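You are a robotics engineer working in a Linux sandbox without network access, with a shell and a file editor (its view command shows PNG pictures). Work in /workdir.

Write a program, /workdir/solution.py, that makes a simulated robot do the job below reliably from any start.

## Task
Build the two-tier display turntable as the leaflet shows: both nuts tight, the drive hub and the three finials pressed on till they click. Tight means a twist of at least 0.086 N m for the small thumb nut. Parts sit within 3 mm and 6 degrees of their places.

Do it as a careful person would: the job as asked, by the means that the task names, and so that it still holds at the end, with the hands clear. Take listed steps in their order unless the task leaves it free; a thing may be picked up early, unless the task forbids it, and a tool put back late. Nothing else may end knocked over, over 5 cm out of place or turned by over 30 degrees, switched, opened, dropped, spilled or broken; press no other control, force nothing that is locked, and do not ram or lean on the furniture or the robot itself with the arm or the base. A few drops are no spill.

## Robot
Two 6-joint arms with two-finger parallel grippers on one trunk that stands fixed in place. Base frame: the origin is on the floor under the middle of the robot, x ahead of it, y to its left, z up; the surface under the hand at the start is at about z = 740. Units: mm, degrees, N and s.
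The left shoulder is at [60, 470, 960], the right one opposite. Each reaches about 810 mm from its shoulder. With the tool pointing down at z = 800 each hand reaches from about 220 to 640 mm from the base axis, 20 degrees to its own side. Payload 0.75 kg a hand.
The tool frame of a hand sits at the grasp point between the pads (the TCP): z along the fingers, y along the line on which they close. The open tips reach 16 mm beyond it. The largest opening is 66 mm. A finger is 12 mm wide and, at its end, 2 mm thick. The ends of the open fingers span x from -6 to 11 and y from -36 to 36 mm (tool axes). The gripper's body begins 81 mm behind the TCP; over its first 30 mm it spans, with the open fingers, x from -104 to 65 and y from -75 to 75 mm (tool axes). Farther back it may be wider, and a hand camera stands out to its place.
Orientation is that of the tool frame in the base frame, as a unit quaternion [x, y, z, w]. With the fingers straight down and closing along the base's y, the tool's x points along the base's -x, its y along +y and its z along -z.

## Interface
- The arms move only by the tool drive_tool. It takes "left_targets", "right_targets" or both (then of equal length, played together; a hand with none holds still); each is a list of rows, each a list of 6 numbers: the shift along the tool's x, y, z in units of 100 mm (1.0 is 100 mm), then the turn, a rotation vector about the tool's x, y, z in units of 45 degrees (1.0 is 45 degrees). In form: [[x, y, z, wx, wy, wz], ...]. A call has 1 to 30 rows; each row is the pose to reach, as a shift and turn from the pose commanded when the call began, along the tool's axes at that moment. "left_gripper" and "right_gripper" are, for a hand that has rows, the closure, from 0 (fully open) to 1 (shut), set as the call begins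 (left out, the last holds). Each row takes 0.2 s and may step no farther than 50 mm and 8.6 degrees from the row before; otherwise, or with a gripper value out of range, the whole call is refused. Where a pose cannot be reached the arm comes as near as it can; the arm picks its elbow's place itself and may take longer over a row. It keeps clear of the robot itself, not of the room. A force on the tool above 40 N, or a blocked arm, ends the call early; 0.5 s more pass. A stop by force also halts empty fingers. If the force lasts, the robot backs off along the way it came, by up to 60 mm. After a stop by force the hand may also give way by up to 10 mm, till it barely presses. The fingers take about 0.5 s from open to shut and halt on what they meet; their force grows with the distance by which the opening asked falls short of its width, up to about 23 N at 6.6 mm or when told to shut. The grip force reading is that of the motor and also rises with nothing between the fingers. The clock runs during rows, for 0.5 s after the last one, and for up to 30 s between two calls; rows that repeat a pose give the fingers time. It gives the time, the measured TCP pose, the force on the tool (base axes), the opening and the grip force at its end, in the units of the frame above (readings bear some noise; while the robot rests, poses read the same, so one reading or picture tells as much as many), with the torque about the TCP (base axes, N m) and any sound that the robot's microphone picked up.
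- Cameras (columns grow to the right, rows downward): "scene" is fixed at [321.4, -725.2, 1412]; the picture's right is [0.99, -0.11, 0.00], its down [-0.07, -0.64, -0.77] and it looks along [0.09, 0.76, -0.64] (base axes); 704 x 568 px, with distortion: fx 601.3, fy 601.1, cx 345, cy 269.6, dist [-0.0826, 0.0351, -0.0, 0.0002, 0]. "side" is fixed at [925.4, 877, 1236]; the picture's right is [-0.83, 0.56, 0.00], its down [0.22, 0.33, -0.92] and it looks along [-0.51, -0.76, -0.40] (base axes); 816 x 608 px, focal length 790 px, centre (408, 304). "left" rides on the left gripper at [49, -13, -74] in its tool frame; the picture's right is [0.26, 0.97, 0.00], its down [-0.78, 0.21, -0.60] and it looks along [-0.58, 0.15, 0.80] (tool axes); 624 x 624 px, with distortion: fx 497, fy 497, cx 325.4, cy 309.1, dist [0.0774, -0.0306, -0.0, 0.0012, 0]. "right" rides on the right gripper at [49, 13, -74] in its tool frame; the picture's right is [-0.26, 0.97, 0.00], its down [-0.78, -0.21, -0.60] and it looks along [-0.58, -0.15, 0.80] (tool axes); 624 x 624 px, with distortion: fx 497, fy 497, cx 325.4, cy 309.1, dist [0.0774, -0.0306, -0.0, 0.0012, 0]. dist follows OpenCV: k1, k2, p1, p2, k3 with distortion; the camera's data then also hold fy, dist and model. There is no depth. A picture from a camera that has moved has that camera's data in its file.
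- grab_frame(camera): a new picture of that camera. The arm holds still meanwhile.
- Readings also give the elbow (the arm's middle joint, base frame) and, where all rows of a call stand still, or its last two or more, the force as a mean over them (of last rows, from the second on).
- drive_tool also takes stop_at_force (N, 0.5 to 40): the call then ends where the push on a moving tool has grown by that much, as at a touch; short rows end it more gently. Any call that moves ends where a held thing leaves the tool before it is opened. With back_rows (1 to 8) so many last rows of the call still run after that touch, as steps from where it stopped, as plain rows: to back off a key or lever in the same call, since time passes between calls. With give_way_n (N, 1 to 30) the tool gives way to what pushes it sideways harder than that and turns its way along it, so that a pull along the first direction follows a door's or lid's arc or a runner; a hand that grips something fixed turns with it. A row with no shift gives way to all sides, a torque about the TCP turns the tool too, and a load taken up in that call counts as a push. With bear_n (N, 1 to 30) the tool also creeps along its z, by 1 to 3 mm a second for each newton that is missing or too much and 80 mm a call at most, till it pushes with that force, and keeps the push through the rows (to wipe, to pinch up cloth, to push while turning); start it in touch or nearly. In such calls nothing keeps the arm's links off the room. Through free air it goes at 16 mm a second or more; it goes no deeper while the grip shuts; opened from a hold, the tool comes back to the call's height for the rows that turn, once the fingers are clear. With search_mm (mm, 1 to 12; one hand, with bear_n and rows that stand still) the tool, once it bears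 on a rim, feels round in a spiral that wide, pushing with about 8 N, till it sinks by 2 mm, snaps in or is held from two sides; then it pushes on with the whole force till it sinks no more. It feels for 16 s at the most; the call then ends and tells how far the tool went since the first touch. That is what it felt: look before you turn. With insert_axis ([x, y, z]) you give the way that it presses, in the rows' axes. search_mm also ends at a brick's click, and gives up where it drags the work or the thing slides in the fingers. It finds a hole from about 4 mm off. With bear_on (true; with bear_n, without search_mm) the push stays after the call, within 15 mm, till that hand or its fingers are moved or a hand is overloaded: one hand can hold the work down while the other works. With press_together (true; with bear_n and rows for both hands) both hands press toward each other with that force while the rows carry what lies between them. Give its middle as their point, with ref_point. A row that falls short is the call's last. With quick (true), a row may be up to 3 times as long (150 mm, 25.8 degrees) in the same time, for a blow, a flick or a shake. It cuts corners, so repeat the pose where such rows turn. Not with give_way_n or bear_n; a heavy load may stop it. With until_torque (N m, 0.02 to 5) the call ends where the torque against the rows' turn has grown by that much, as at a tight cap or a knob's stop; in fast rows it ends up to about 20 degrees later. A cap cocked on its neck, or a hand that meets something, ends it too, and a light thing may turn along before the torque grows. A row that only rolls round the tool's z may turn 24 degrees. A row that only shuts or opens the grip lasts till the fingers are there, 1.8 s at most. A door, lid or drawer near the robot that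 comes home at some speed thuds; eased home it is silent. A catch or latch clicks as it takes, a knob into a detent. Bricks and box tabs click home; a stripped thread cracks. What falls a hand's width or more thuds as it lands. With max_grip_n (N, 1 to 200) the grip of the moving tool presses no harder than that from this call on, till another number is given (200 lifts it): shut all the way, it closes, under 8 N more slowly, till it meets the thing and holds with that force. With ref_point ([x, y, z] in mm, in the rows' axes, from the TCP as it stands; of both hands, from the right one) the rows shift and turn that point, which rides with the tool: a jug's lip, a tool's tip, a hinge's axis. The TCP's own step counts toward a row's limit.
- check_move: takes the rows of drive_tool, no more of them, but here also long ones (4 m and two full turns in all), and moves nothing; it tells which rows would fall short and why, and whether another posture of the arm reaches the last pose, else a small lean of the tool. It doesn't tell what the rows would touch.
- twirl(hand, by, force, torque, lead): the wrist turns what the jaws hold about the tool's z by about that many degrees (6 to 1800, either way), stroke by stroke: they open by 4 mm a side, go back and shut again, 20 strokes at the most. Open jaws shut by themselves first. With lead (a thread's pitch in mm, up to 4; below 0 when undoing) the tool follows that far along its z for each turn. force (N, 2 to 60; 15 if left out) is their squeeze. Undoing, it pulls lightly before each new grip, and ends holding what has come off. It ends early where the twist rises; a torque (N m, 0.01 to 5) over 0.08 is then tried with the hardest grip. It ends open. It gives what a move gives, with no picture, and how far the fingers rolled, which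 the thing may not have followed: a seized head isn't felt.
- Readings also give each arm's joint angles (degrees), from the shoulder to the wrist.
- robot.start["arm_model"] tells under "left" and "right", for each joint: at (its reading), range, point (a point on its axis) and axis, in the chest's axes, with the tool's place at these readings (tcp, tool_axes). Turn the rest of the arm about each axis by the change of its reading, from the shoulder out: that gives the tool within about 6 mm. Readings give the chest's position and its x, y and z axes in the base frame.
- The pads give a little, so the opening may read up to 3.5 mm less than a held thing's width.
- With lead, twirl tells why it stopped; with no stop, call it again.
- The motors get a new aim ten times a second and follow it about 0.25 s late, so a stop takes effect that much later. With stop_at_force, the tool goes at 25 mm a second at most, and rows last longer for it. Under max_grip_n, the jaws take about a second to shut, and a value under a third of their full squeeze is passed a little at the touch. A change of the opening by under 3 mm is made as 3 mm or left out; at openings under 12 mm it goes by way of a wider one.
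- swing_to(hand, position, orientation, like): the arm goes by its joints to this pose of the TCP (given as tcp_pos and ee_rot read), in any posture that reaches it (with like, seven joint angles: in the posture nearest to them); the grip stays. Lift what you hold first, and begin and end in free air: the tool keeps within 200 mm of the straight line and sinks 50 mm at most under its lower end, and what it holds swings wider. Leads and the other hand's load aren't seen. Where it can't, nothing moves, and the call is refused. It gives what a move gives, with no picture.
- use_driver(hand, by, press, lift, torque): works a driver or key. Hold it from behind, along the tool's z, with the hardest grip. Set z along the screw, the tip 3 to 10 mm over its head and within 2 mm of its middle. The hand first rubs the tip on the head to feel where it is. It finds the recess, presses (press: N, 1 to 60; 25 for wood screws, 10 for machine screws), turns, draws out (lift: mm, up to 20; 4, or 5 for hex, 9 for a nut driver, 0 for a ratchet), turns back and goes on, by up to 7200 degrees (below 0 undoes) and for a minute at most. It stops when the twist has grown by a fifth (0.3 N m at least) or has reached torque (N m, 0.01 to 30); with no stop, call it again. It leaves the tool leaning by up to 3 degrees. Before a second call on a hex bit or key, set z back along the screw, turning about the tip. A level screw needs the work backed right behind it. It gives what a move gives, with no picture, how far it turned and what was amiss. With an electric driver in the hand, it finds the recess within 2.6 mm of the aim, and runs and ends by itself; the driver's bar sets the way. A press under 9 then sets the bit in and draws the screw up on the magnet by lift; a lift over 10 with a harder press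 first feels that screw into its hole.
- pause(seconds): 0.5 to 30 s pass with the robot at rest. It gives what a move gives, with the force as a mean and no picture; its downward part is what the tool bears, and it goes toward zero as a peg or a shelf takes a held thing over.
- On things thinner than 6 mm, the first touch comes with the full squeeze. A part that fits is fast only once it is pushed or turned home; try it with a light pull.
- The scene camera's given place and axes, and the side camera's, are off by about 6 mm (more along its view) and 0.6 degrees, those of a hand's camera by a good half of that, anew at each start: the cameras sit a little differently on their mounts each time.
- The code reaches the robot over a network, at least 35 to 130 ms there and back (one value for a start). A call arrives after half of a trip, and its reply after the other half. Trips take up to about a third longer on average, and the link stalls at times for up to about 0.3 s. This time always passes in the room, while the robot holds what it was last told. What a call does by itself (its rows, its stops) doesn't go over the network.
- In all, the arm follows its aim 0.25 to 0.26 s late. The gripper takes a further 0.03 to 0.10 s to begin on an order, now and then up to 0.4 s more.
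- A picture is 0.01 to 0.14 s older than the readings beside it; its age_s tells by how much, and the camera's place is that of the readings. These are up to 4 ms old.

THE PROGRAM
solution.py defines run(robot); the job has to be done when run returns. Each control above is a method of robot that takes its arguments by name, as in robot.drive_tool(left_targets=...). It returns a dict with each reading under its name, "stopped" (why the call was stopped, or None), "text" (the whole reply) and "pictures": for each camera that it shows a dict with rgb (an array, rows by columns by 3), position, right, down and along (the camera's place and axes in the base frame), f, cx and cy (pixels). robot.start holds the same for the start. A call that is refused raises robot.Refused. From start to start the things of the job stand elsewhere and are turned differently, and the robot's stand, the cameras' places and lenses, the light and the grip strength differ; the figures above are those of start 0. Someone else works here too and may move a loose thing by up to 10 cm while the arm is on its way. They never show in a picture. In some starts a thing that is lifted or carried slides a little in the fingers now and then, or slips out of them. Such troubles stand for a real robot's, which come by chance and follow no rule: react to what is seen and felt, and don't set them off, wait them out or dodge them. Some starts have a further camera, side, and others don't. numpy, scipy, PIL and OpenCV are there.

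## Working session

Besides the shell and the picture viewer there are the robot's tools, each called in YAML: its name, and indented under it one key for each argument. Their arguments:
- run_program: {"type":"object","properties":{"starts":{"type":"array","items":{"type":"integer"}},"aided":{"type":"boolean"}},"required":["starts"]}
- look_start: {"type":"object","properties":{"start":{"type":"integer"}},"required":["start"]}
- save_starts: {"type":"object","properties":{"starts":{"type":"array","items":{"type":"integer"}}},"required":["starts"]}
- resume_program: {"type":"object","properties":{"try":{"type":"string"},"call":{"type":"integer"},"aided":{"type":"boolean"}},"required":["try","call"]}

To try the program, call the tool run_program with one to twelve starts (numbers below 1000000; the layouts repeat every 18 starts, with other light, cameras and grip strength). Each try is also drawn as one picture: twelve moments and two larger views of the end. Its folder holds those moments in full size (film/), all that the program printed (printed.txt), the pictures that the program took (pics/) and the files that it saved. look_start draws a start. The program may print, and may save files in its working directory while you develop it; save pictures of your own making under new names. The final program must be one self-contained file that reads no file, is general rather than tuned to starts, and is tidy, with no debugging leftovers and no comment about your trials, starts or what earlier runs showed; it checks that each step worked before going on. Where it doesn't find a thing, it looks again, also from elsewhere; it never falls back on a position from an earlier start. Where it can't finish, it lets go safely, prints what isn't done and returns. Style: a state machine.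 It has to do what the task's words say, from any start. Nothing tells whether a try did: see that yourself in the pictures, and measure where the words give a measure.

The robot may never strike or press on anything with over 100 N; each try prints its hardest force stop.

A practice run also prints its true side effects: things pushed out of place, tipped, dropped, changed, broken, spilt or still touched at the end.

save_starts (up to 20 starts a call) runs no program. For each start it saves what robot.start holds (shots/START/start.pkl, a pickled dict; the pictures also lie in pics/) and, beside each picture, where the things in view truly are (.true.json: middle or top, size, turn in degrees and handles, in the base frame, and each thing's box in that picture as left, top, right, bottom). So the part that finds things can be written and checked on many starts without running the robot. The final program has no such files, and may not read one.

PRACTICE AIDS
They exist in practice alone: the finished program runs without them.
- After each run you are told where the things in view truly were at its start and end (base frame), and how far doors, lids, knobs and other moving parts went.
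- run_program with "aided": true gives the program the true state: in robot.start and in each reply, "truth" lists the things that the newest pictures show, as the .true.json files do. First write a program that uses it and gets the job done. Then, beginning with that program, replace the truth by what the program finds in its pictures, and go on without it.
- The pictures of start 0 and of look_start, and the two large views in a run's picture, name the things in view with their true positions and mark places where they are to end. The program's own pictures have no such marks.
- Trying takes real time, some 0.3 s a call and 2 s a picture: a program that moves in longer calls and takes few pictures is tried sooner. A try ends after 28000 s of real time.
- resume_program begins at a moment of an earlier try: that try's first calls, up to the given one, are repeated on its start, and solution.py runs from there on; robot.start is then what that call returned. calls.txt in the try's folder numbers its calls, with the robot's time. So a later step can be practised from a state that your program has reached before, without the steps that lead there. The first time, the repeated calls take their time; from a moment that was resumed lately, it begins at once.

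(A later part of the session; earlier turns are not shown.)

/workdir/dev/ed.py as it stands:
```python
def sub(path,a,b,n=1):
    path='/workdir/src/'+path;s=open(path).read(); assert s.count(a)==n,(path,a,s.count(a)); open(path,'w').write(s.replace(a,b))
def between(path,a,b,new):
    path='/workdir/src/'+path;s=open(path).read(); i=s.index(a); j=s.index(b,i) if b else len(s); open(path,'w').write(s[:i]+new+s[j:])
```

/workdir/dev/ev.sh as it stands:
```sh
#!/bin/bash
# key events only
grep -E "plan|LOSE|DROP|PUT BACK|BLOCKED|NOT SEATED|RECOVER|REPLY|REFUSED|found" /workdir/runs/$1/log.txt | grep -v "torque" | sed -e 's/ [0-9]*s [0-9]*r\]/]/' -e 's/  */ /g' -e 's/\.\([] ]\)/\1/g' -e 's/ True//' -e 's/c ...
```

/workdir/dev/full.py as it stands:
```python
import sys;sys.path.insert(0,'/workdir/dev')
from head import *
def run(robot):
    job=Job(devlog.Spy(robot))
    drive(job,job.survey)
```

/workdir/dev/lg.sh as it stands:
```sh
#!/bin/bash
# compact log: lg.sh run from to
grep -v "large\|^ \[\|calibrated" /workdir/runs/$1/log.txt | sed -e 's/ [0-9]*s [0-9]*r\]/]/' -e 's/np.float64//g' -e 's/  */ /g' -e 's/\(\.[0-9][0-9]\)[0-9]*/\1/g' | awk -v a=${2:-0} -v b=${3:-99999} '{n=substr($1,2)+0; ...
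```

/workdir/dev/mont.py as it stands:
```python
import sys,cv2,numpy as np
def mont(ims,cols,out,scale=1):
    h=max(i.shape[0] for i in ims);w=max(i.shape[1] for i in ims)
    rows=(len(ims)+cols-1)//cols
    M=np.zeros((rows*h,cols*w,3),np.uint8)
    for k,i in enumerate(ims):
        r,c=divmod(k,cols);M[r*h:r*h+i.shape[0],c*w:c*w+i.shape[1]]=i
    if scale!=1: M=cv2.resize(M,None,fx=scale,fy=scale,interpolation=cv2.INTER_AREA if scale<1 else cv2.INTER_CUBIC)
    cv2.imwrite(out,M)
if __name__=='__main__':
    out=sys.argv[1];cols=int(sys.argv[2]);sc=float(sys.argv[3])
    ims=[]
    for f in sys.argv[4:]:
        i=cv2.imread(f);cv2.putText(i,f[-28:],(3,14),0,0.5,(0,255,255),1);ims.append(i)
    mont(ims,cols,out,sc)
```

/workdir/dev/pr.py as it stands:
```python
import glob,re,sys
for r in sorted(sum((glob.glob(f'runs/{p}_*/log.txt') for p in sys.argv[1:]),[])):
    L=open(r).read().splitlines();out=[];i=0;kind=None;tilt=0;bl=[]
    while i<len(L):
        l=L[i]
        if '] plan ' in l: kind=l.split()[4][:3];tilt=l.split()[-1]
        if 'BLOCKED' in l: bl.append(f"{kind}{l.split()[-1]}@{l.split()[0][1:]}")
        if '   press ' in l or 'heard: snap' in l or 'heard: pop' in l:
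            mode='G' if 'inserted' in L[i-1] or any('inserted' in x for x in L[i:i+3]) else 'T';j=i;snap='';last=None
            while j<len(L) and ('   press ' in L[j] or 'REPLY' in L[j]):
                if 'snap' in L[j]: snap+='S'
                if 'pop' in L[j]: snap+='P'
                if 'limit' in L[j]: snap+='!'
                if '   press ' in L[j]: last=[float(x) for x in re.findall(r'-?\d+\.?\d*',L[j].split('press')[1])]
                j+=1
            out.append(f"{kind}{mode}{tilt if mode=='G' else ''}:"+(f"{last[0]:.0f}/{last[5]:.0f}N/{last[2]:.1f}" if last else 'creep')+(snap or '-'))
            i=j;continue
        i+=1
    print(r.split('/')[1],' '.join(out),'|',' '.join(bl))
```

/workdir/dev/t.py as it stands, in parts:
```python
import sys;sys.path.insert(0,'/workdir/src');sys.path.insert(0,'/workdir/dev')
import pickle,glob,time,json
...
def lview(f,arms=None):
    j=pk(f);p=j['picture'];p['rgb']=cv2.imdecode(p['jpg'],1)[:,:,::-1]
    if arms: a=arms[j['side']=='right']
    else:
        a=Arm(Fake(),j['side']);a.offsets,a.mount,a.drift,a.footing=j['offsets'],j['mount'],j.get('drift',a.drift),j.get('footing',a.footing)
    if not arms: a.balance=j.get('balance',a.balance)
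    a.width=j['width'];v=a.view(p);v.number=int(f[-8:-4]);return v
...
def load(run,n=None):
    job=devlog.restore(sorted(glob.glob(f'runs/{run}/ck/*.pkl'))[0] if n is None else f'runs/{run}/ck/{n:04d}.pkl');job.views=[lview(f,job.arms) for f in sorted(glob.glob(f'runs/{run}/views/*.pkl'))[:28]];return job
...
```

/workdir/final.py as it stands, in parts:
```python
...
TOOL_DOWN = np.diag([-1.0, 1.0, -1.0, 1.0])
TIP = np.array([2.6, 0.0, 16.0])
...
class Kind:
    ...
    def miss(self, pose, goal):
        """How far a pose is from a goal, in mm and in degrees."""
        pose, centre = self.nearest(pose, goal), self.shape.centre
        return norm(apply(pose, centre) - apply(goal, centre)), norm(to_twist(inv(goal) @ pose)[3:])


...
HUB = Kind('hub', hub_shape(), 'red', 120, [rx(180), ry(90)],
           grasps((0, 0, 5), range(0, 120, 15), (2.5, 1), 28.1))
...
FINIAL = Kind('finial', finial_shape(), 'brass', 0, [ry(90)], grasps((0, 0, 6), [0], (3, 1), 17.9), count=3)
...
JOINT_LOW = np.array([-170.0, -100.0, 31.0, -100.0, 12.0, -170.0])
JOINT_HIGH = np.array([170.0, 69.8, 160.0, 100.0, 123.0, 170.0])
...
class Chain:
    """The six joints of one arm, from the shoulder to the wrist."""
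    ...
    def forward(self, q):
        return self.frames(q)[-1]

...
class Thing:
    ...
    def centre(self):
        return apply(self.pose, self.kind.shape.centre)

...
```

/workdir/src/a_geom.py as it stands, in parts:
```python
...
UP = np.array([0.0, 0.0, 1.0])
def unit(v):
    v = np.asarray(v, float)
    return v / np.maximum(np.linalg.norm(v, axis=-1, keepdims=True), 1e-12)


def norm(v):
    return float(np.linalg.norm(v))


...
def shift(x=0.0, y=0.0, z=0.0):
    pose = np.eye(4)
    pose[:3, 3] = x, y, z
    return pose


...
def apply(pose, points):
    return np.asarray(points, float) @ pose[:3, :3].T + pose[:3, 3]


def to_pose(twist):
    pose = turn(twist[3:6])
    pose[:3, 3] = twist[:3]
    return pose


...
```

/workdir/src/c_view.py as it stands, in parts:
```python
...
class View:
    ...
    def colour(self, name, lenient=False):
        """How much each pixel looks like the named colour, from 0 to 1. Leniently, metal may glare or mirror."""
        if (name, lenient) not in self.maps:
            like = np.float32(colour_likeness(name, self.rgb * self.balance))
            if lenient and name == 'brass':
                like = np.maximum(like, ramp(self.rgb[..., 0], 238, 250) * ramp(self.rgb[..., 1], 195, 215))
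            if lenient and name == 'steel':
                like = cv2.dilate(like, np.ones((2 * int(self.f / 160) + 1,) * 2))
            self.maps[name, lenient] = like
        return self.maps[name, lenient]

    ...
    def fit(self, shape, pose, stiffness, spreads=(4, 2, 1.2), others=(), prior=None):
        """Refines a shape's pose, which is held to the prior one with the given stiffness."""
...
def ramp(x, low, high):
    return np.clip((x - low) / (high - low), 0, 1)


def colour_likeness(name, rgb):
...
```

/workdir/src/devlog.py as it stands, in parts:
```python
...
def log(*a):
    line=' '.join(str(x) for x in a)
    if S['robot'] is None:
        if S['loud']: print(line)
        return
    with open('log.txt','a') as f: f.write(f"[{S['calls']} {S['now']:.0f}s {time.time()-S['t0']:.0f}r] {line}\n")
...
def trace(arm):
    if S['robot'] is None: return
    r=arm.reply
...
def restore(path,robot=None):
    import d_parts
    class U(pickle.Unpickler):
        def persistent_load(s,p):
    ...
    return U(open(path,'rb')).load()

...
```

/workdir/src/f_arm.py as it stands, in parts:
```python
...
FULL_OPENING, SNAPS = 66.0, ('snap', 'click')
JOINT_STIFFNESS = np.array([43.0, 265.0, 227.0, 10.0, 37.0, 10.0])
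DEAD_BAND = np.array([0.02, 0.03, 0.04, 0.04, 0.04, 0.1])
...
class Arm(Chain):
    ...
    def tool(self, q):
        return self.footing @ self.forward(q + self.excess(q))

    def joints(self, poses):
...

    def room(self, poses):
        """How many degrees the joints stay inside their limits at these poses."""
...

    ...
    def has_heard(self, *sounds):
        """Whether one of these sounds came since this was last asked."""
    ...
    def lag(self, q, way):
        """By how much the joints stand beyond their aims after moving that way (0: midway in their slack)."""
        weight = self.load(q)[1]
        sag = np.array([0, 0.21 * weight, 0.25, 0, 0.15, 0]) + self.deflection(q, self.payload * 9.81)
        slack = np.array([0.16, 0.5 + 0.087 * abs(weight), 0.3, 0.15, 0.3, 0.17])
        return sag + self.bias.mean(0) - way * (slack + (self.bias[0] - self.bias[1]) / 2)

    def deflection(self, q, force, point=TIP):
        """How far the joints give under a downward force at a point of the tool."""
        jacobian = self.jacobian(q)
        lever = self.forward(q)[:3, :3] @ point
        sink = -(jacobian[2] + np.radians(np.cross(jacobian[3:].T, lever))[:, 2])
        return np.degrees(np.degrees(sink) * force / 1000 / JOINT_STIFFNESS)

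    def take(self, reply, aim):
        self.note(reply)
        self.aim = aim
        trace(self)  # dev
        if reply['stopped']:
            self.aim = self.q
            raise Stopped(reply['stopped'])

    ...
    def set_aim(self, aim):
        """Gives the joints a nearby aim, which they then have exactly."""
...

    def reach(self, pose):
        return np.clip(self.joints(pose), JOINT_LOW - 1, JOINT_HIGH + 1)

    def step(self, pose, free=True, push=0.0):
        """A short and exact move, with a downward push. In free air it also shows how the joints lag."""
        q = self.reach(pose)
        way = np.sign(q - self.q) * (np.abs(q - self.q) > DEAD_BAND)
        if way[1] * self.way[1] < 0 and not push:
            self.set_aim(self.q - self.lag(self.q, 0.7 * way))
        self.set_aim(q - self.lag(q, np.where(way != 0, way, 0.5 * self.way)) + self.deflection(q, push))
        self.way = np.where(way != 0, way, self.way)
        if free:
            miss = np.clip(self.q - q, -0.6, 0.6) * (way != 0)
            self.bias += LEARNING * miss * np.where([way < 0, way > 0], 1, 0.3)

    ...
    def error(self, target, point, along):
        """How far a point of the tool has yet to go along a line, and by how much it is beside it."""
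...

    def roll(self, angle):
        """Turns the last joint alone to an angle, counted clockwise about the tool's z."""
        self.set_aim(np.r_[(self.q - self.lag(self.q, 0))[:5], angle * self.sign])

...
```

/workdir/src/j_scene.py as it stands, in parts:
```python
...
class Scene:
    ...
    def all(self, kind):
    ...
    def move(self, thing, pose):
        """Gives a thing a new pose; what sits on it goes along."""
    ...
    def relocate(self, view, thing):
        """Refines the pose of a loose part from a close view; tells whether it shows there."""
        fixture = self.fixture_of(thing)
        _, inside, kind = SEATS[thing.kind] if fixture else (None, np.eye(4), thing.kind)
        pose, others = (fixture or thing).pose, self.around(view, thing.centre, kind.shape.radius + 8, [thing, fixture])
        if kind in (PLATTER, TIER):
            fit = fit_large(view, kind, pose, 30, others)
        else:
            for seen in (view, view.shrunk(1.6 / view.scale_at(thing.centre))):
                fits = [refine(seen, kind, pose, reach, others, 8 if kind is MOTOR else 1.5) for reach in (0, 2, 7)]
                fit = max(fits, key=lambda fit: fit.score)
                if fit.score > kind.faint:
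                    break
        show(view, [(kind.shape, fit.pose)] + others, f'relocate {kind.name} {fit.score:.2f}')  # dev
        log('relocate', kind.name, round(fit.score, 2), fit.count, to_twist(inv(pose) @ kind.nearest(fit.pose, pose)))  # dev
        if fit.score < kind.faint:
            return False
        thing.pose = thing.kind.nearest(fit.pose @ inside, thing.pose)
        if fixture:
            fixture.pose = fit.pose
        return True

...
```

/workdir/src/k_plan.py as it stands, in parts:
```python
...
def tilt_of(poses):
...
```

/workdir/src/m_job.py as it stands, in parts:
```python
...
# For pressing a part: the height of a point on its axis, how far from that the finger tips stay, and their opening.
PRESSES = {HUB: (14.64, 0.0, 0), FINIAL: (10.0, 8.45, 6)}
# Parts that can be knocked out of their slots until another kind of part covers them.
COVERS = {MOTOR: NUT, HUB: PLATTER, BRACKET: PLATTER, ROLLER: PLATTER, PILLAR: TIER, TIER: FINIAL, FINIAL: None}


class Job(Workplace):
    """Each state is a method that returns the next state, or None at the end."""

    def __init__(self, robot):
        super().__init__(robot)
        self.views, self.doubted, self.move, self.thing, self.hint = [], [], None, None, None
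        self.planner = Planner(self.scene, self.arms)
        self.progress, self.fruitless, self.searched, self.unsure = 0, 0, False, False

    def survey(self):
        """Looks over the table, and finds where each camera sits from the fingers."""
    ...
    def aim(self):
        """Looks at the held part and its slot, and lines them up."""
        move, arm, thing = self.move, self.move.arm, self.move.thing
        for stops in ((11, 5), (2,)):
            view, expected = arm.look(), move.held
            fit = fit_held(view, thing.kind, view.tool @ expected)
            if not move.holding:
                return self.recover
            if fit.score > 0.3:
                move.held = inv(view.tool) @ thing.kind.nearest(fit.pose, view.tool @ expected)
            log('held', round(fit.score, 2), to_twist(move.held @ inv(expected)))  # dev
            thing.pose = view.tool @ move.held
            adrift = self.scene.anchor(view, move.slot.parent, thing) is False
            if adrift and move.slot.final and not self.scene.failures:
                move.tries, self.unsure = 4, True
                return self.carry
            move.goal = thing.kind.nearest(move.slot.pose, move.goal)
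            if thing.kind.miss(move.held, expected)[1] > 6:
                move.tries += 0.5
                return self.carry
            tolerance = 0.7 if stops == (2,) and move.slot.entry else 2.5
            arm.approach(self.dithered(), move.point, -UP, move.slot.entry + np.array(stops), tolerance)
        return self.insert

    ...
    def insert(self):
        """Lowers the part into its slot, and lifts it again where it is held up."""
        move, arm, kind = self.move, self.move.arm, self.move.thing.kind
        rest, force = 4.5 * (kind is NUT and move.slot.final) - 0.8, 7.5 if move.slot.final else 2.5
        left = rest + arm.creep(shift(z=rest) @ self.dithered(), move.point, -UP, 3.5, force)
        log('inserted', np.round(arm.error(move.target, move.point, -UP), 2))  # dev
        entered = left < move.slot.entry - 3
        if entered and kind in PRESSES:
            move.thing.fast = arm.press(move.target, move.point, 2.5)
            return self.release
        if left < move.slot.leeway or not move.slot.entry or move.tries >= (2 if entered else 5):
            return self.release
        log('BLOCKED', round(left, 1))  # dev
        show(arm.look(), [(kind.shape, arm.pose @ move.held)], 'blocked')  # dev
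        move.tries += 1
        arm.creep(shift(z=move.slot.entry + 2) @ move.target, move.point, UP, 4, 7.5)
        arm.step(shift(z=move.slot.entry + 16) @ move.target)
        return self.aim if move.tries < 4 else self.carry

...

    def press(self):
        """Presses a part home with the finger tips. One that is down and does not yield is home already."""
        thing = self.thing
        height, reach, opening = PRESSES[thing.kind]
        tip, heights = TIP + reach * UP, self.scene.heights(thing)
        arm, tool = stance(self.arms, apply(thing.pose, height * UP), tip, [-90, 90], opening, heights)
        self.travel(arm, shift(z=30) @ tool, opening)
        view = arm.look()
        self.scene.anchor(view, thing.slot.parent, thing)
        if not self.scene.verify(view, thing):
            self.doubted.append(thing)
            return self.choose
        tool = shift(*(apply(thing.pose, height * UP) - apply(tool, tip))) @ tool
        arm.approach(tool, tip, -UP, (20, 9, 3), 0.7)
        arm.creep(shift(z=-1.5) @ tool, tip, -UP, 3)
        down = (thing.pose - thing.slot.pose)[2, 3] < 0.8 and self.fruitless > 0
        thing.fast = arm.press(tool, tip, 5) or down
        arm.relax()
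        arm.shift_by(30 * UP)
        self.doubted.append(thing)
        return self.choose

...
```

```bash
cd /workdir && bash dev/lg.sh 036_start23 78 110 | grep -v "^ step\|^ creep"; bash dev/lg.sh 036_start23 465 510| grep -v "^ step\|^ creep";  bash dev/lg.sh 036_start23 985 1080| grep -v "^ step" | cut -c1-260; bash dev/lg.sh 036_start34 420 445| grep -v "^ step\|^ creep"
```

```text
[78] study nut [ 360. -176. 762.] [ 361. -176. 765.] [('nut', 0.48, 0), ('nut', 0.48, 0), ('nut', 0.48, 0), ('nut', 0.48, 0), ('nut', 0.41, 1), ('nut'
[78] found nut [ 361. -176. 762.] [ -0. 0. -14.]
[78] plan finial [571. 65. 766.] left to [315. 0. 756.] False costs 2.7 12.9 tilt 25
[81] relocate finial 0.33 76 [-0.03 -0.15 -0.61 -0.01 -0.05 -0. ]
[84] relocate finial 0.31 74 [0.1 0.39 0.38 0.01 0.06 0. ]
[84] LOSE finial [571. 65. 765.]
[88] patch 88 [('nut', 0.22, 0.14), ('finial', 0.35, 0.24)] [571. 65. 755.]
[90] patch 90 [('nut', 0.21, 0.18), ('nut', 0.27, 0.16), ('finial', 0.41, 0.27), ('finial', 0.2, 0.13)] [571. 65. 756.]
[93] patch 93 [('nut', 0.23, 0.2), ('finial', 0.46, 0.31)] [571. 65. 756.]
[93] patch 88 [('nut', 0.24, 0.15), ('finial', 0.46, 0.31)] [571. 65. 756.]
[93] patch 90 [('nut', 0.23, 0.2), ('nut', 0.27, 0.16), ('finial', 0.46, 0.31), ('finial', 0.24, 0.14)] [571. 65. 756.]
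[93] patch 93 [('nut', 0.23, 0.2), ('finial', 0.46, 0.31)] [571. 65. 756.]
[93] found finial VAGUE [571. 65. 766.] [-0. 0. -0.]
[99] study finial [571. 65. 766.] [572. 66. 769.] [('finial', 0.27, 0), ('finial', 0.27, 0), ('finial', 0.27, 0), ('finial', 0.27, 0), ('finial', 0.23
[99] found finial [571. 65. 765.] [-0. -0. 10.]
[99] plan finial [571. 65. 765.] left to [315. 0. 756.] False costs 6.5 12.9 tilt 25
[101] relocate finial 0.32 75 [ 0.08 0.17 -0.08 0.3 -0.24 -0. ]
[104] relocate finial 0.33 70 [ 1.44 -0.41 -1.35 -0.38 0.02 -0. ]
[108] grip at [-0.18 1.03]
[109] gripped 16.6 17.9
[466] anchor base 0.74 954 [-0.14 -0.17 0.08 -0.04 0.01 -0.02]
[466] gauge nut 0.58 112 [ 0.21 -0.6 1.34] [-1.46 -0.51 -0. ]
[466] plan pillar [508. -61. 795.] left to [381. 375. 764.] False costs 7.2 26.0 tilt 50
[468] relocate standing 0.33 212 [ 0.69 -0.41 -0.08 -0.23 -0.16 -0. ]
[471] relocate standing 0.25 211 [ 0.02 -0.17 -0.33 0.08 0.09 -0. ]
[471] LOSE pillar [508. -61. 795.]
[476] found pillar [507. -61. 795.] [-0. -0. -1.]
[476] plan pillar [507. -61. 795.] right to [ 449. -179. 764.] False costs 7.6 27.4 tilt 50
[478] relocate standing 0.38 200 [ 0.69 0.33 -0.1 0.05 -0.06 -0. ]
[481] relocate standing 0.29 174 [-0.36 -0.24 -0. -0. 0.07 -0. ]
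[486] grip at [0.14 0.69]
[487] gripped 14.4 16
[497] held 0.52 [-0.21 -0.21 -0.62 -0.11 -0.47 0.13]
[500] held 0.47 [ 0.06 0.02 -0.06 0.08 -0.13 -0.09]
[502] inserted [-0.68 0.65]
[507] plan hub [551. -22. 762.] right to [315. 75. 756.] False costs 8.2 13.5 tilt 30
[510] relocate hub 0.47 279 [-0.71 -0.13 0.62 -0.11 -0.26 -0.04]
[990] anchor platter 0.79 217 [-0.29 0.23 0.75 -0.04 0.07 -0.27]
[990] ends [0.64, 0.65, 0.36]
[990] gauge pillar 0.55 91 [-0.11 -0.03 -0.02] [ 0.02 -0.02 0. ]
[990] plan pillar [ 430. -144. 763.] right to [447. 163. 816.] True costs 5.5 7.4 tilt 40
[993] relocate pillar 0.38 88 [ 0.29 0.86 -0.11 -0.12 -0.03 -0. ]
[999] relocate pillar 0.38 89 [ 2.65 0.78 -1.27 0.62 1.18 -0. ]
[1005] DROP GRASP
[1015] study pillar [ 429. -147. 760.] [ 431. -145. 762.] [('pillar', 0.25, 90), ('pillar', 0.25, 90), ('pillar', 0.24, 90), ('pillar', 0.24, 90), ('p
[1015] found pillar [ 429. -145. 762.] [-91. 52. 91.]
[1015] plan pillar [ 429. -145. 762.] left to [447. 163. 816.] True costs 6.7 6.3 tilt 45
[1018] relocate pillar 0.25 109 [-0.44 0.33 -1.24 0.05 0.25 0. ]
[1021] relocate pillar 0.21 103 [ 0.1 -0.09 0.39 -0.08 -0.21 -0. ]
[1021] LOSE pillar [ 430. -147. 763.]
[1026] patch 1026 [('pillar', 0.42, 0.22)] [ 448. -178. 762.]
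[1028] patch 1028 [('pillar', 0.45, 0.23)] [ 448. -178. 763.]
[1030] patch 1030 [('pillar', 0.49, 0.26)] [ 448. -178. 762.]
[1030] patch 1026 [('pillar', 0.5, 0.26)] [ 448. -178. 762.]
[1030] patch 1028 [('pillar', 0.5, 0.26)] [ 448. -178. 763.]
[1030] patch 1030 [('pillar', 0.49, 0.26)] [ 448. -178. 762.]
[1030] found pillar VAGUE [ 429. -145. 763.] [-91. 52. 91.]
[1036] study pillar [ 429. -145. 763.] [ 431. -145. 764.] [('pillar', 0.23, 90), ('pillar', 0.23, 90), ('pillar', 0.23, 90), ('pillar', 0.23, 90), ('p
[1036] found pillar [ 429. -145. 762.] [-91. 52. 91.]
[1036] plan pillar [ 429. -145. 762.] right to [447. 163. 816.] True costs 10.2 7.9 tilt 42
[1038] relocate pillar 0.45 91 [-0.53 0.53 0.48 0.22 -0.42 0. ]
[1041] relocate pillar 0.44 90 [ 0.15 -0.2 -0.05 -0.03 -0.07 0. ]
 creep 0.0 [16.39 0.76]; creep 0 [7.66 0.08]; creep 0 [1.12 0.26]; creep 0 [0.74 1.08]; creep 0 [0.52 1. ];
[1046] grip at [0.52 1. ]
[1047] gripped 14.4 16
 creep 0.0 [10.9 1.45]; creep 0 [7.49 0.98]; creep 0 [4.62 0.43]; creep 0 [1.76 0.63]; creep 0 [-1.15 0.71];
[1057] held 0.69 [ 0.28 -0.17 -0.08 0.1 -0.89 -0.11]
[1057] yaw 0.37 123 0.0 14.6 0.37
[1057] anchor platter 0.56 221 [ 0.57 1.03 0.31 -0.02 0.06 -0.53]
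[1060] held 0.67 [-0.01 -0.01 0.02 0. -0.03 -0. ]
[1060] yaw 0.29 77 0.0 3.1 0.29
[1060] anchor platter 0.61 192 [-0.01 0.18 0.44 0. 0.02 -0.13]
[1069] inserted [0.31 2.9 ]
[1075] anchor platter 0.63 296 [-0.24 -0.4 0.19 -0.04 0.04 0.57]
[1075] ends [0.5, 0.22, 0.33]
[1075] gauge pillar 0.43 89 [-0.03 -0.1 -0.08] [-0.09 -0.37 -0. ]
[1078] anchor base 0.56 866 [-0.61 -0.86 -0.09 -0.01 -0.05 0.13]
[1078] anchor platter 0.6 715 [-0.1 -0.03 0.26 -0.05 0.05 -0.02]
[1078] ends [0.58, 0.58, 0.34]
[1078] gauge pillar 0.5 91 [-0.06 -0.05 0.02] [-0.08 -0.04 0. ]
[1078] ends [0.8, 0.77, 0.55]
[1078] gauge pillar 0.69 90 [ 0.01 -0.04 -0.34] [0.01 0.32 0. ]
[1078] ends [0.56, 0.56, 0.34]
[1078] gauge pillar 0.48 91 [-0.01 0.03 0.01] [-0.04 -0.04 0. ]
[1078] plan tier [ 597. -121. 778.] right to [367. 6. 774.] False costs 1.2 10.1 tilt 20
[420] anchor base 0.73 637 [-0.04 0.23 -0.1 -0.11 0.18 0.05]
[420] gauge nut 0.62 109 [ 0.35 -0.63 1.95] [-0.88 -1.35 -0. ]
[422] anchor base 0.74 962 [ 0.28 -0.6 0.09 -0.16 0.19 -0.08]
[422] gauge nut 0.65 113 [-0.04 -0.53 1.23] [-1.23 -0. -0. ]
[422] plan pillar [507. 30. 785.] right to [ 449. -179. 754.] False costs 7.2 27.2 tilt 50
[426] relocate standing 0.24 183 [ 0.82 0.67 0.22 0.31 -0.36 0. ]
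[426] LOSE pillar [507. 30. 785.]
[430] found pillar [507. 30. 785.] [-0. 0. 0.]
[430] plan pillar [507. 30. 785.] left to [ 449. -169. 754.] False costs 8.0 26.7 tilt 50
[433] relocate standing 0.61 227 [-0.22 -0.07 0.89 -0.09 0.21 -0. ]
[436] relocate standing 0.62 242 [-0.19 -0.37 -0.05 0. -0. 0. ]
[440] grip at [0.3 0.84]
[441] gripped 14.4 16
```

```bash
cd /workdir && python dev/mont.py /tmp/o.png 3 0.8 runs/036_start23/dbg/{0081,0084,0471,0999,1021}_relocate.jpg runs/036_start34/dbg/0426_relocate.jpg; bash dev/lg.sh 036_start23 993 1005
```

```text
[993] relocate pillar 0.38 88 [ 0.29 0.86 -0.11 -0.12 -0.03 -0. ]
 step 32.0 [33.03 1.63]; step 24 [22.94 1.38]; again [24.33 0.49];
[999] relocate pillar 0.38 89 [ 2.65 0.78 -1.27 0.62 1.18 -0. ]
 step 24 [25.16 1.01]; creep 0.0 [17.88 0.71]; creep 0 [9.91 0.91]; creep 0 [4.68 0.91]; creep 0 [4.32 1.36];
[1005] DROP GRASP
```

View /tmp/o.png

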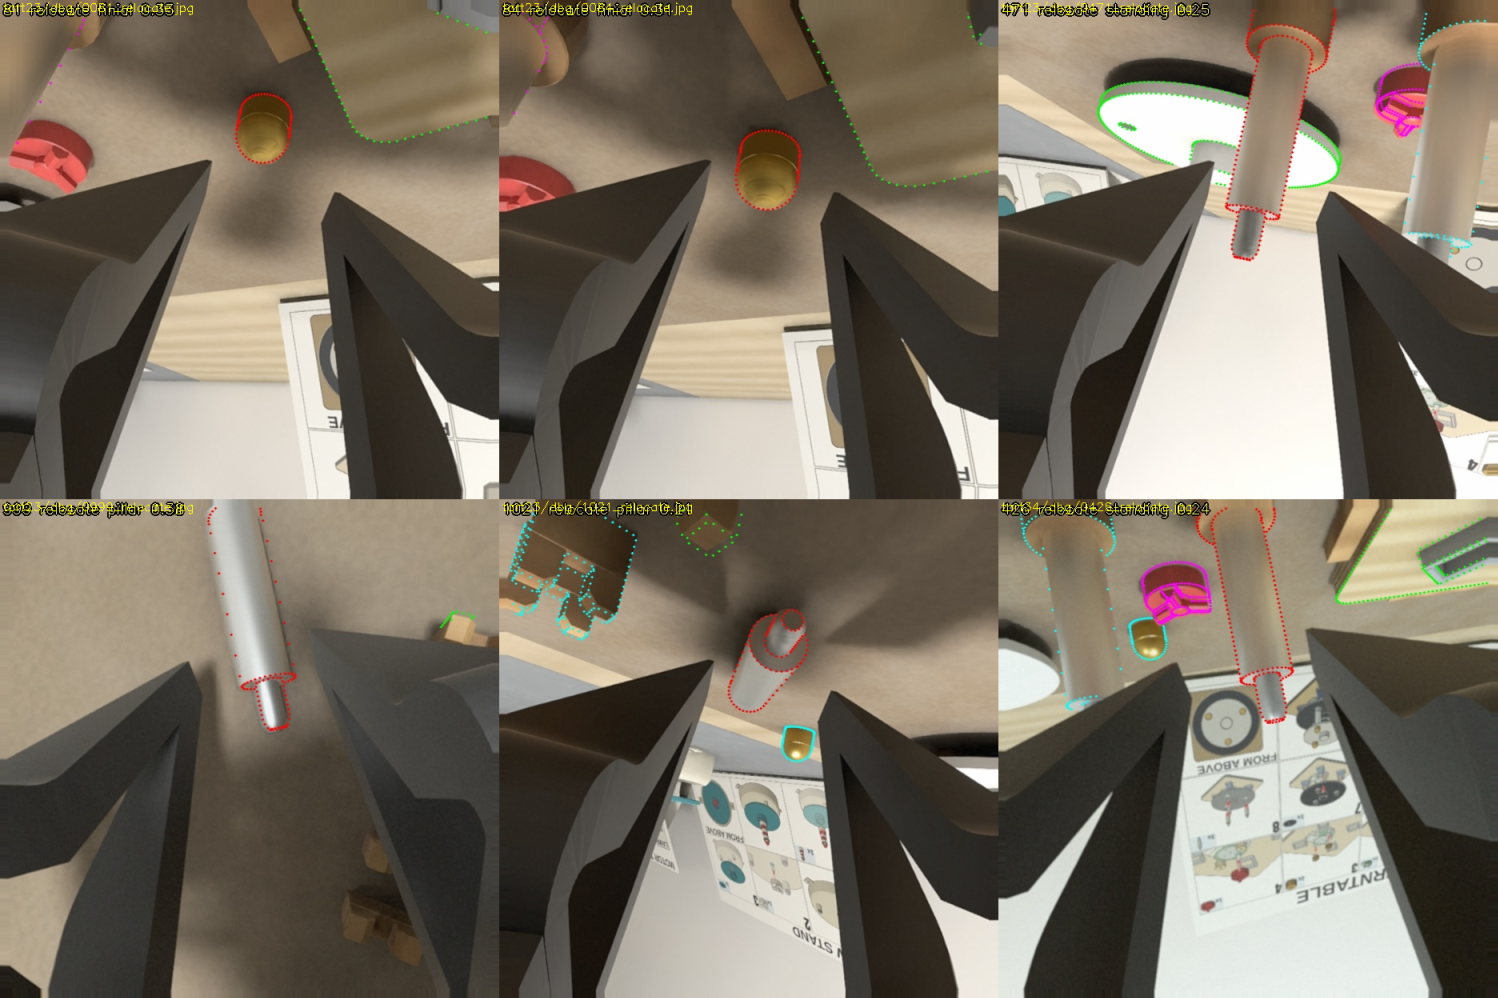

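```bash
cd /workdir && grep -H "relocate" runs/0[23]*/log.txt 2>/dev/null | sed 's/ [0-9]*s [0-9]*r\]//; s/runs.//; s/.log.txt//' | awk '$4<0.33' | sed 's/  */ /g; s/relocate //' | cut -c1-70 | paste - - | tail -30
```

```text
029_start8:[785 pillar 0.09 145 [-2.88 8.85 -0.05 0.45 -0.55 -0. ]	029_start8:[1021 pillar 0.19 146 [-3.8 6.04 -0.08 -0.39 -0.59 -0. ]
030_start4:[891 pillar 0.08 148 [ 5.68 -3.77 0.06 -0.23 -0.52 0. ]	030_start4:[966 pillar 0.08 158 [ 1.21 2.75 -0.8 1.67 -1.2 0. ]
030_start8:[322 hub 0.0 298 [ 0.88 -2.13 0.34 0.02 0.03 2.51]	031_start0:[255 nut 0.32 117 [-0.75 0.26 -3.11 -0.7 -0.25 0. ]
034_start10:[364 nut 0.3 117 [ 1.09 0.68 -2.15 1.69 -0.58 0. ]	034_start10:[393 nut 0.32 91 [-0.53 -0.17 -0.03 -0.57 0.37 0. ]
034_start10:[402 nut 0.21 90 [-0.75 -0.89 -0.23 -0.36 0.66 0. ]	034_start10:[484 nut 0.22 90 [-0.13 -0.29 -0.16 -0.32 0.55 0. ]
034_start13:[107 standing 0.27 216 [-0.24 0.14 0.32 -0.05 -0.01 -0. ]	034_start13:[956 pillar 0.11 151 [-3.95 2.82 -0.02 -0.58 0.95 -0. ]
034_start13:[1049 pillar 0.32 150 [-1.04 -0.16 -0.63 -0.15 -0.07 0. ]	034_start17:[272 nut 0.09 92 [-0.02 -0.86 0.02 -1.46 0.05 -0. ]
034_start17:[281 nut 0.05 89 [-1.43 -0.83 -0.21 0.11 0.09 0. ]	034_start17:[289 nut 0.05 90 [-0.45 -0.69 -0.22 0.14 0.29 0. ]
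034_start17:[297 nut 0.09 91 [-0.3 -1.09 0.05 -1.41 0.45 0. ]	034_start17:[305 nut 0.11 91 [-1.58 -1.14 0.03 -1.58 0.24 0. ]
034_start17:[314 nut 0.09 93 [-1.3 -1.07 -0.16 -1.16 0.26 0. ]	034_start17:[323 nut 0.1 93 [-0.86 -0.92 -0.02 -1.3 0.46 0. ]
034_start17:[332 nut 0.06 90 [-1.62 -0.88 -0.35 0.03 -0.2 0. ]	034_start17:[340 nut 0.07 91 [-0.08 -0.61 0.19 -0.47 0.07 -0. ]
034_start17:[348 nut 0.06 90 [-1.38 -0.48 -0.31 0.26 -0. 0. ]	034_start17:[356 nut 0.11 92 [-1.19 -1.13 0.58 -1.79 0.13 0. ]
034_start17:[365 nut 0.07 90 [-1.12 -0.49 -0.2 -0.02 -0.36 -0. ]	034_start17:[373 nut 0.11 92 [-1.06 -0.82 0.11 -1.55 0.26 -0. ]
034_start5:[426 standing 0.26 186 [-0.06 -0.11 -0.46 0.07 0.14 0. ]	034_start5:[892 pillar 0.22 147 [ 3.01 -3.34 -1.46 1.79 -0.19 -0. ]
034_start5:[955 pillar 0.31 181 [ 2.32 -0.38 -2.52 0.04 0.24 -0. ]	034_start5:[958 pillar 0.29 179 [-0.6 -0.66 0. -0.45 0.46 0. ]
034_start5:[983 pillar 0.3 162 [ 2.35 -8.3 -0.72 -1.69 -0.79 -0. ]	034_start5:[991 pillar 0.3 153 [-0.39 0.37 0.01 0.08 -0.71 -0. ]
036_start23:[84 finial 0.31 74 [0.1 0.39 0.38 0.01 0.06 0. ]	036_start23:[101 finial 0.32 75 [ 0.08 0.17 -0.08 0.3 -0.24 -0. ]
036_start23:[471 standing 0.25 211 [ 0.02 -0.17 -0.33 0.08 0.09 -0. ]	036_start23:[481 standing 0.29 174 [-0.36 -0.24 -0. -0. 0.07 -0. ]
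036_start23:[1018 pillar 0.25 109 [-0.44 0.33 -1.24 0.05 0.25 0. ]	036_start23:[1021 pillar 0.21 103 [ 0.1 -0.09 0.39 -0.08 -0.21 -0. ]
036_start23:[1146 finial 0.32 78 [-0.9 0.97 0.39 0.03 0.77 -0. ]	036_start28:[174 motor 0.05 378 [-0.37 9.9 -0.21 4.52 -2.99 -0.25]
036_start33:[600 bracket 0.0 299 [ 0.54 -0.14 -0.3 -0.28 -0.08 1.63]	036_start33:[834 standing 0.28 234 [-0.22 -0.41 0.15 0.12 0.03 -0. ]
036_start33:[918 standing 0.32 246 [ 0.38 0.33 0.74 0.02 -0.73 -0. ]	036_start34:[426 standing 0.24 183 [ 0.82 0.67 0.22 0.31 -0.36 0. ]
036_start34:[911 pillar 0.27 108 [-0.04 -0.47 0.93 -0.03 -0.17 0. ]	
```

```bash
cd /workdir && export OMP_NUM_THREADS=1 && cat src/a_geom.py | sed -n 1,109p | grep -n "^def \|^import\|^from" && cat > /tmp/e.py <<'EOF'
import sys;sys.path.insert(0,'/workdir/dev')
from ed import *
sub('j_scene.py',"""        if fit.score < kind.faint:
            return False
        thing.pose = thing.kind.nearest""","""        if fit.score < kind.faint * (0.6 if kind.miss(fit.pose, pose)[0] < 1.5 else 1):
            return False
        thing.pose = thing.kind.nearest""")
sub('c_view.py',"""                like = np.maximum(like, ramp(self.rgb[..., 0], 238, 250) * ramp(self.rgb[..., 1], 195, 215))
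""","""                glare = ramp(self.rgb[..., 0], 238, 250) * ramp(self.rgb[..., 1], 195, 215)
                tinged = colour_likeness(name, self.rgb * self.balance * np.float32([0.85, 1, 1]))
                like = np.float32(np.maximum.reduce([like, glare, tinged]))
""")
# force as a vector
sub('f_arm.py',"self.deflection(q, self.payload * 9.81)","self.deflection(q, -9.81 * self.payload * UP)")
between('f_arm.py',"    def deflection(self","    def take(self",'''    def deflection(self, q, force):
        """How far the joints give under a force on the finger tips."""
        jacobian = self.jacobian(q).T
        motion = jacobian[:, :3] + np.radians(np.cross(jacobian[:, 3:], self.forward(q)[:3, :3] @ TIP))
        return np.degrees(np.degrees(motion @ force) / 1000 / JOINT_STIFFNESS)

''')
sub('f_arm.py',"+ self.deflection(q, push))","+ self.deflection(q, -push * UP))")
between('f_arm.py',"    def reach(self","    def step(self",'''    def reach(self, pose):
        """Joint angles for a pose. Where the arm is too short, the tool leans so that its tip still gets there."""
        tip = apply(pose, TIP)
        lean = shift(*tip) @ to_pose(np.r_[0, 0, 0, 0.25 * unit(np.cross(self.shoulder - tip, pose[:3, 2]))])
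        for _ in range(40):
            q = self.joints(pose)
            if q[2] > JOINT_LOW[2] - 1:
                break
            pose = lean @ shift(*-tip) @ pose
        return np.clip(q, JOINT_LOW - 1, JOINT_HIGH + 1)

''')
between('f_arm.py',"    def press(self","    def roll(self",'''    def press(self, target, point, way, most):
        """Pushes a point of the tool at a target, harder and harder, up to a force; tells whether something snaps."""
        steering = np.zeros(3)
        for push in np.arange(6, 1.4 * most, 3.5):
            offset, felt = apply(target, point) - apply(self.pose, point), self.reply[self.side + '_contact_force']
            strained = push > 10 and (felt[2] > most or norm(felt) > 34 or norm(offset) > 7)
            if strained or self.heard.intersection(SNAPS):
                break
            steering[:2] += 0.2 * offset[:2]
            q = self.reach(shift(z=-offset[2] - 0.5) @ target)
            give = self.deflection(q, push * way + steering)
            self.way = np.clip(2 * give, -1, 1)
            self.set_aim(q - self.lag(q, self.way) + give)
            log('   press', push, np.round(self.error(target, point, -UP), 1), np.round(self.reply[self.side + '_contact_force']), (apply(self.pose, point) - apply(target, point))[:2].round(1), way[:2])  # dev
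        return self.has_heard(*SNAPS)

''')
sub('m_job.py',"move.thing.fast = arm.press(move.target, move.point, 2.5)","move.thing.fast = arm.press(move.target, move.point, press_way(move.slot), GRIP_PRESS)")
sub('m_job.py',"thing.fast = arm.press(tool, tip, 5) or down","thing.fast = arm.press(tool, tip, press_way(thing.slot), TIP_PRESS) or down")
sub('m_job.py',"""PRESSES = {HUB: (14.64, 0.0, 0), FINIAL: (10.0, 8.45, 6)}
""","""PRESSES = {HUB: (14.64, 0.0, 0), FINIAL: (10.0, 8.45, 6)}
GRIP_PRESS, TIP_PRESS = 20, 31
""")
sub('m_job.py',"""

class Job(Workplace):""","""

def press_way(slot):
    \"\"\"Which way to press. On a finial it leans toward the middle of the tier, so that the platter does not tip.\"\"\"
    inward = unit((slot.parent.pose - slot.pose)[:3, 3] * [1, 1, 0])
    return 0.1 * (slot.kind is FINIAL) * inward - UP


class Job(Workplace):""")
sub('m_job.py',"""            if thing.kind.miss(move.held, expected)[1] > 6:
""","""            cramped = move.slot.final and arm.room(shift(z=move.slot.entry) @ move.target) < -1
            if cramped or thing.kind.miss(move.held, expected)[1] > 6:
""")
EOF
python /tmp/e.py; python dev/build.py; cat > /tmp/g.py <<'EOF'
import sys;sys.path.insert(0,'/workdir/dev')
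from t import *
job=devlog.restore('runs/036_start23/ck/0078.pkl');sc=job.scene
t=[t for t in sc.all(FINIAL) if abs(t.centre[0]-571)<5][0]
for n in (81,84,101,104): sc.relocate(lview(f'runs/036_start23/views/{n:04d}.pkl',job.arms),t)
a=job.arms[1]
for x in (480,500,510,530):
    p=shift(x,-20,810)@TOOL_DOWN;q=a.reach(p);print(q,apply(a.tool(q),TIP)-apply(p,TIP),tilt_of(a.tool(q)))
print(a.deflection(q,-20*UP),a.deflection(q,np.array([2,-2,0.])))
EOF
python /tmp/g.py
```

```text
1:from copy import copy
2:from functools import lru_cache
3:from itertools import combinations, product
5:import cv2
6:import numpy as np
7:from scipy.optimize import least_squares, linear_sum_assignment
8:from scipy.spatial import ConvexHull, KDTree
9:from scipy.spatial.transform import Rotation
10:from devlog import log, keep, trace, checkpoint, show, dump  # dev
19:def unit(v):
24:def norm(v):
28:def wrap(angle, period=360.0):
32:def heading(v):
36:def angle_between(a, b):
40:def shift(x=0.0, y=0.0, z=0.0):
46:def turn(vector):
53:def axis_turn(i, angle):
62:def rx(angle):
66:def ry(angle):
70:def rz(angle):
74:def inv(pose):
78:def apply(pose, points):
82:def to_pose(twist):
88:def to_twist(pose):
92:def placed(pose, position):
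99:def flattened(pose):
104:def swing(a, b):
unused: []
undefined: []
2721 lines
relocate finial 0.76 75 [ 0.31 -0.37 -0.92 -0.15 -0.07  0.  ]
relocate finial 0.75 74 [-0.77  0.96  1.35 -0.35  0.21 -0.  ]
relocate finial 0.77 75 [ 0.54 -0.32 -0.68  0.38 -0.26 -0.  ]
relocate finial 0.8 67 [ 0.62 -0.24 -0.53 -0.08  0.02  0.  ]
[46.42 65.07 30.41  1.93 79.88 45.44] [ 0.  0. -0.] 4.750000000044614
[45.08 65.03 30.78  1.96 75.8  44.09] [ 0.  0. -0.] 8.500000000032838
[44.44 66.58 30.    1.96 75.97 43.44] [ -6.48  -6.45 -12.61] 7.556366604657412
[43.19 70.8  30.    1.94 82.   42.21] [-44.27 -42.37 -57.9 ] 2.686009731465416
[ 0.    2.53  1.42 -1.01 -0.39  0.  ] [-2.21 -0.   -0.01 -3.46 -0.03 -0.03]
```

```bash
cd /workdir && export OMP_NUM_THREADS=1 && cat > /tmp/g.py <<'EOF'
import sys;sys.path.insert(0,'/workdir/dev')
from t import *
import re
for s in (35,28,23):
  R=[]
  for l in open(f'runs/036_start{s}/trace.txt'):
    side=l.split()[2];v=np.array([float(x) for x in re.findall(r'-?\d+\.?\d*',l)])
    q,lag,F,T=v[5:11],v[11:17],v[18:21],v[21:24]
    c=Chain('left' if side=='l' else 'right');J=c.jacobian(q)
    tau=np.degrees(J[:3].T@F)/1000+J[3:].T@T
    R.append(np.r_[lag,tau,c.load(q)])
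  R=np.array(R)
  for j in range(6):
    A=np.c_[np.radians(R[:,j]),R[:,12+j],np.ones(len(R))]
    x=least_squares(lambda x:A@x-R[:,6+j],[50,0,0],loss='cauchy',f_scale=0.2).x
    print(s,j,x,'res',np.median(np.abs(A@x-R[:,6+j])).round(2),'lag sd',R[:,j].std().round(2))
EOF
python /tmp/g.py
```

```text
35 0 [62.92  0.    0.01] res 0.22 lag sd 0.15
35 1 [117.5   -0.32  -0.18] res 0.81 lag sd 1.1
35 2 [286.32  -0.46   0.37] res 1.0 lag sd 0.44
35 3 [ 4.37 -0.5   0.  ] res 0.09 lag sd 0.49
35 4 [-21.84  -0.77  -0.2 ] res 0.61 lag sd 0.28
35 5 [ -0.03 -99.99  -0.  ] res 0.02 lag sd 9.68
28 0 [72.88  0.   -0.01] res 0.24 lag sd 0.13
28 1 [106.99  -0.32   0.07] res 1.58 lag sd 1.24
28 2 [304.17  -0.61   0.71] res 1.48 lag sd 0.45
28 3 [ 7.99 -0.16 -0.  ] res 0.09 lag sd 0.25
28 4 [ 5.62 -1.25 -0.23] res 1.34 lag sd 0.36
28 5 [-0.   99.98  0.  ] res 0.03 lag sd 10.72
23 0 [74.27  0.    0.02] res 0.24 lag sd 0.15
23 1 [108.18   0.03  -2.97] res 1.25 lag sd 1.1
23 2 [294.75  -0.42   0.3 ] res 1.35 lag sd 0.46
23 3 [ 5.81 -0.03  0.01] res 0.1 lag sd 0.22
23 4 [-44.06  -0.51  -0.22] res 0.99 lag sd 0.31
23 5 [-0.05 -0.01  0.  ] res 0.03 lag sd 9.51
```

```bash
cd /workdir && export OMP_NUM_THREADS=1 && cat > /tmp/g.py <<'EOF'
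import sys;sys.path.insert(0,'/workdir/dev')
from t import *
import re
R=[]
for f in glob.glob('runs/03*/trace.txt'):
  for l in open(f):
    side=l.split()[2];v=np.array([float(x) for x in re.findall(r'-?\d+\.?\d*',l)])
    if len(v)!=24: continue
    q,lag,F,T=v[5:11],v[11:17],v[18:21],v[21:24]
    if abs(lag[0])<0.35 and abs(lag[3])<0.8: continue
    c=Chain('left' if side=='l' else 'right');J=c.jacobian(q)
    tau=np.degrees(J[:3].T@F)/1000+J[3:].T@T
    R.append(np.r_[lag,tau])
R=np.array(R)
for j,edges in ((0,[-5,-1.2,-.8,-.5,-.35,.35,.5,.8,1.2,5]),(3,[-9,-4,-2.5,-1.5,-.8,.8,1.5,2.5,4,9])):
  for a,b in zip(edges,edges[1:]):
    m=(R[:,j]>a)&(R[:,j]<=b)
    if m.any(): print(j,m.sum(),np.median(R[m,j]).round(2),np.percentile(R[m,6+j],[25,50,75]),(np.median(R[m,6+j])/np.radians(np.median(R[m,j]))).round())
EOF
python /tmp/g.py
```

```text
0 2 -1.35 [-3.03 -1.86 -0.69] 79.0
0 6 -0.94 [-3.37 -3.1  -2.79] 188.0
0 26 -0.58 [-1.56 -1.   -0.29] 98.0
0 78 -0.38 [-0.95 -0.4  -0.11] 61.0
0 137 0.0 [-0.67 -0.06  0.41] -inf
0 60 0.41 [0.   0.21 0.35] 29.0
0 23 0.6 [0.17 0.51 1.51] 48.0
3 5 -4.75 [-5.34 -5.23 -4.86] 63.0
3 13 -2.99 [-4.14 -3.48 -3.2 ] 67.0
3 27 -1.87 [-2.54 -2.26 -1.86] 69.0
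3 73 -1.07 [-1.5  -0.96 -0.1 ] 51.0
3 165 0.0 [-0.14  0.04  0.21] inf
3 46 0.94 [0.17 0.69 1.05] 42.0
3 3 2.04 [1.85 2.04 2.58] 57.0/tmp/g.py:18: RuntimeWarning: divide by zero encountered in scalar divide
  if m.any(): print(j,m.sum(),np.median(R[m,j]).round(2),np.percentile(R[m,6+j],[25,50,75]),(np.median(R[m,6+j])/np.radians(np.median(R[m,j]))).round())
```

```bash
cd /workdir && export OMP_NUM_THREADS=1 && cat > /tmp/g.py <<'EOF'
import sys;sys.path.insert(0,'/workdir/dev')
from t import *
import re,os
R=[]
for f in glob.glob('runs/03*/trace.txt')+glob.glob('runs/029*/trace.txt'):
  lg=f.replace('trace','log')
  if not os.path.exists(lg): continue
  want={int(l[1:].split()[0]) for l in open(lg) if '   press ' in l or 'creep 7.5' in l or 'creep 5.0' in l}
  for l in open(f):
    side=l.split()[2];v=np.array([float(x) for x in re.findall(r'-?\d+\.?\d*',l)])
    if len(v)!=24 or int(v[0]) not in want: continue
    q,lag,F,T=v[5:11],v[11:17],v[18:21],v[21:24]
    c=Chain('left' if side=='l' else 'right');J=c.jacobian(q)
    tau=np.degrees(J[:3].T@F)/1000+J[3:].T@T
    R.append(np.r_[lag,tau,c.load(q),q])
R=np.array(R);print(len(R))
for j in range(6):
  for name,m in (('all',R[:,20]>0),('bent',R[:,20]>56)):
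    r=R[m];A=np.c_[r[:,6+j],r[:,12+j]*(j in(1,2,3,4)),np.ones(len(r))]
    x=np.linalg.lstsq(A,r[:,j],rcond=None)[0]
    B=np.c_[r[:,j],A[:,1:]];y=np.linalg.lstsq(B,r[:,6+j],rcond=None)[0]
    print(j,name,m.sum(),'K between',round(57.3*y[0]),round(57.3/x[0]),'sag',x[1:],'lag sd',r[:,j].std().round(2),'tau sd',r[:,6+j].std().round(2))
EOF
python /tmp/g.py
```

```text
842
0 all 842 K between 153 241 sag [ 0.   -0.01] lag sd 0.19 tau sd 0.65
0 bent 627 K between 144 219 sag [ 0.   -0.01] lag sd 0.2 tau sd 0.61
1 all 842 K between 235 362 sag [ 0.11 -0.35] lag sd 0.74 tau sd 3.75
1 bent 627 K between 253 357 sag [ 0.13 -0.5 ] lag sd 0.7 tau sd 3.64
2 all 842 K between 388 551 sag [ 0.07 -0.2 ] lag sd 0.46 tau sd 3.77
2 bent 627 K between 400 512 sag [0.   0.08] lag sd 0.46 tau sd 3.65
3 all 842 K between 44 74 sag [-0.69 -0.05] lag sd 0.7 tau sd 0.79
3 bent 627 K between 45 70 sag [-0.2  -0.05] lag sd 0.73 tau sd 0.84
4 all 842 K between 99 901 sag [-2.05  0.08] lag sd 0.48 tau sd 1.84
4 bent 627 K between 80 1035 sag [-2.15  0.1 ] lag sd 0.42 tau sd 1.56
5 all 842 K between 6 35 sag [ 0.   -0.01] lag sd 0.22 tau sd 0.06
5 bent 627 K between 6 32 sag [ 0.   -0.02] lag sd 0.23 tau sd 0.05
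```

```bash
cd /workdir && export OMP_NUM_THREADS=1 && cat > /tmp/g.py <<'EOF'
import sys;sys.path.insert(0,'/workdir/dev')
from t import *
import re,os
R=[]
for f in glob.glob('runs/03*/trace.txt')+glob.glob('runs/029*/trace.txt'):
  lg=f.replace('trace','log')
  if not os.path.exists(lg): continue
  want={int(l[1:].split()[0]):float(l.split('press')[1].split()[0]) for l in open(lg) if '   press ' in l}
  grp=[];last=0
  def flush():
    if len(grp)>2: R.extend(np.array(grp)-np.mean(grp,0))
    grp.clear()
  for l in open(f):
    side=l.split()[2];v=np.array([float(x) for x in re.findall(r'-?\d+\.?\d*',l)])
    if len(v)!=24 or int(v[0]) not in want: flush();continue
    q,lag,F,T=v[5:11],v[11:17],v[18:21],v[21:24]
    c=Chain('left' if side=='l' else 'right');J=c.jacobian(q)
    tau=np.degrees(J[:3].T@F)/1000+J[3:].T@T
    grp.append(np.r_[lag,tau,np.degrees(J[2])*want[int(v[0])]/1000])
  flush()
R=np.array(R);print(len(R))
for j in range(6):
  z=R[:,12+j] if j in (1,2,3,4) else R[:,15]
  ks=[]
  for _ in range(200):
    i=np.random.randint(len(R),size=len(R));ks.append(57.3*(R[i,6+j]@z[i])/(R[i,j]@z[i]))
  print(j,np.percentile(ks,[10,50,90]).round(),'tau/commanded',((R[:,6+j]@z)/(z@z)).round(2))
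EOF
python /tmp/g.py
```

```text
294
0 [155. 178. 200.] tau/commanded 3.02
1 [239. 247. 255.] tau/commanded 1.13
2 [407. 428. 453.] tau/commanded 1.53
3 [57. 61. 68.] tau/commanded 3.21
4 [227. 280. 336.] tau/commanded 3.53
5 [-21.  26.  65.] tau/commanded 0.09
```

```bash
cd /workdir && cat > /tmp/e.py <<'EOF'
import sys;sys.path.insert(0,'/workdir/dev')
from ed import *
sub('f_arm.py',"np.array([43.0, 265.0, 227.0, 10.0, 37.0, 10.0])","np.array([180.0, 250.0, 420.0, 60.0, 230.0, 25.0])")
EOF
python /tmp/e.py; python dev/build.py; cp dev/full.py solution.py; cp -r src bak/src_037; cat > dev/sum.sh <<'EOF'
cd /workdir; for d in runs/$1_*; do s=$(basename $d); echo "== $s snaps $(grep -c 'heard: snap' $d/log.txt)"; tail -5 $d/printed.txt; bash dev/ev.sh $s 66 | grep -v "plan\|heard: snap\|found" | cut -c1-100 | tr '\n' ';'; echo; done; python dev/pr.py $1; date
EOF
```

```text
unused: []
undefined: []
2721 lines
```

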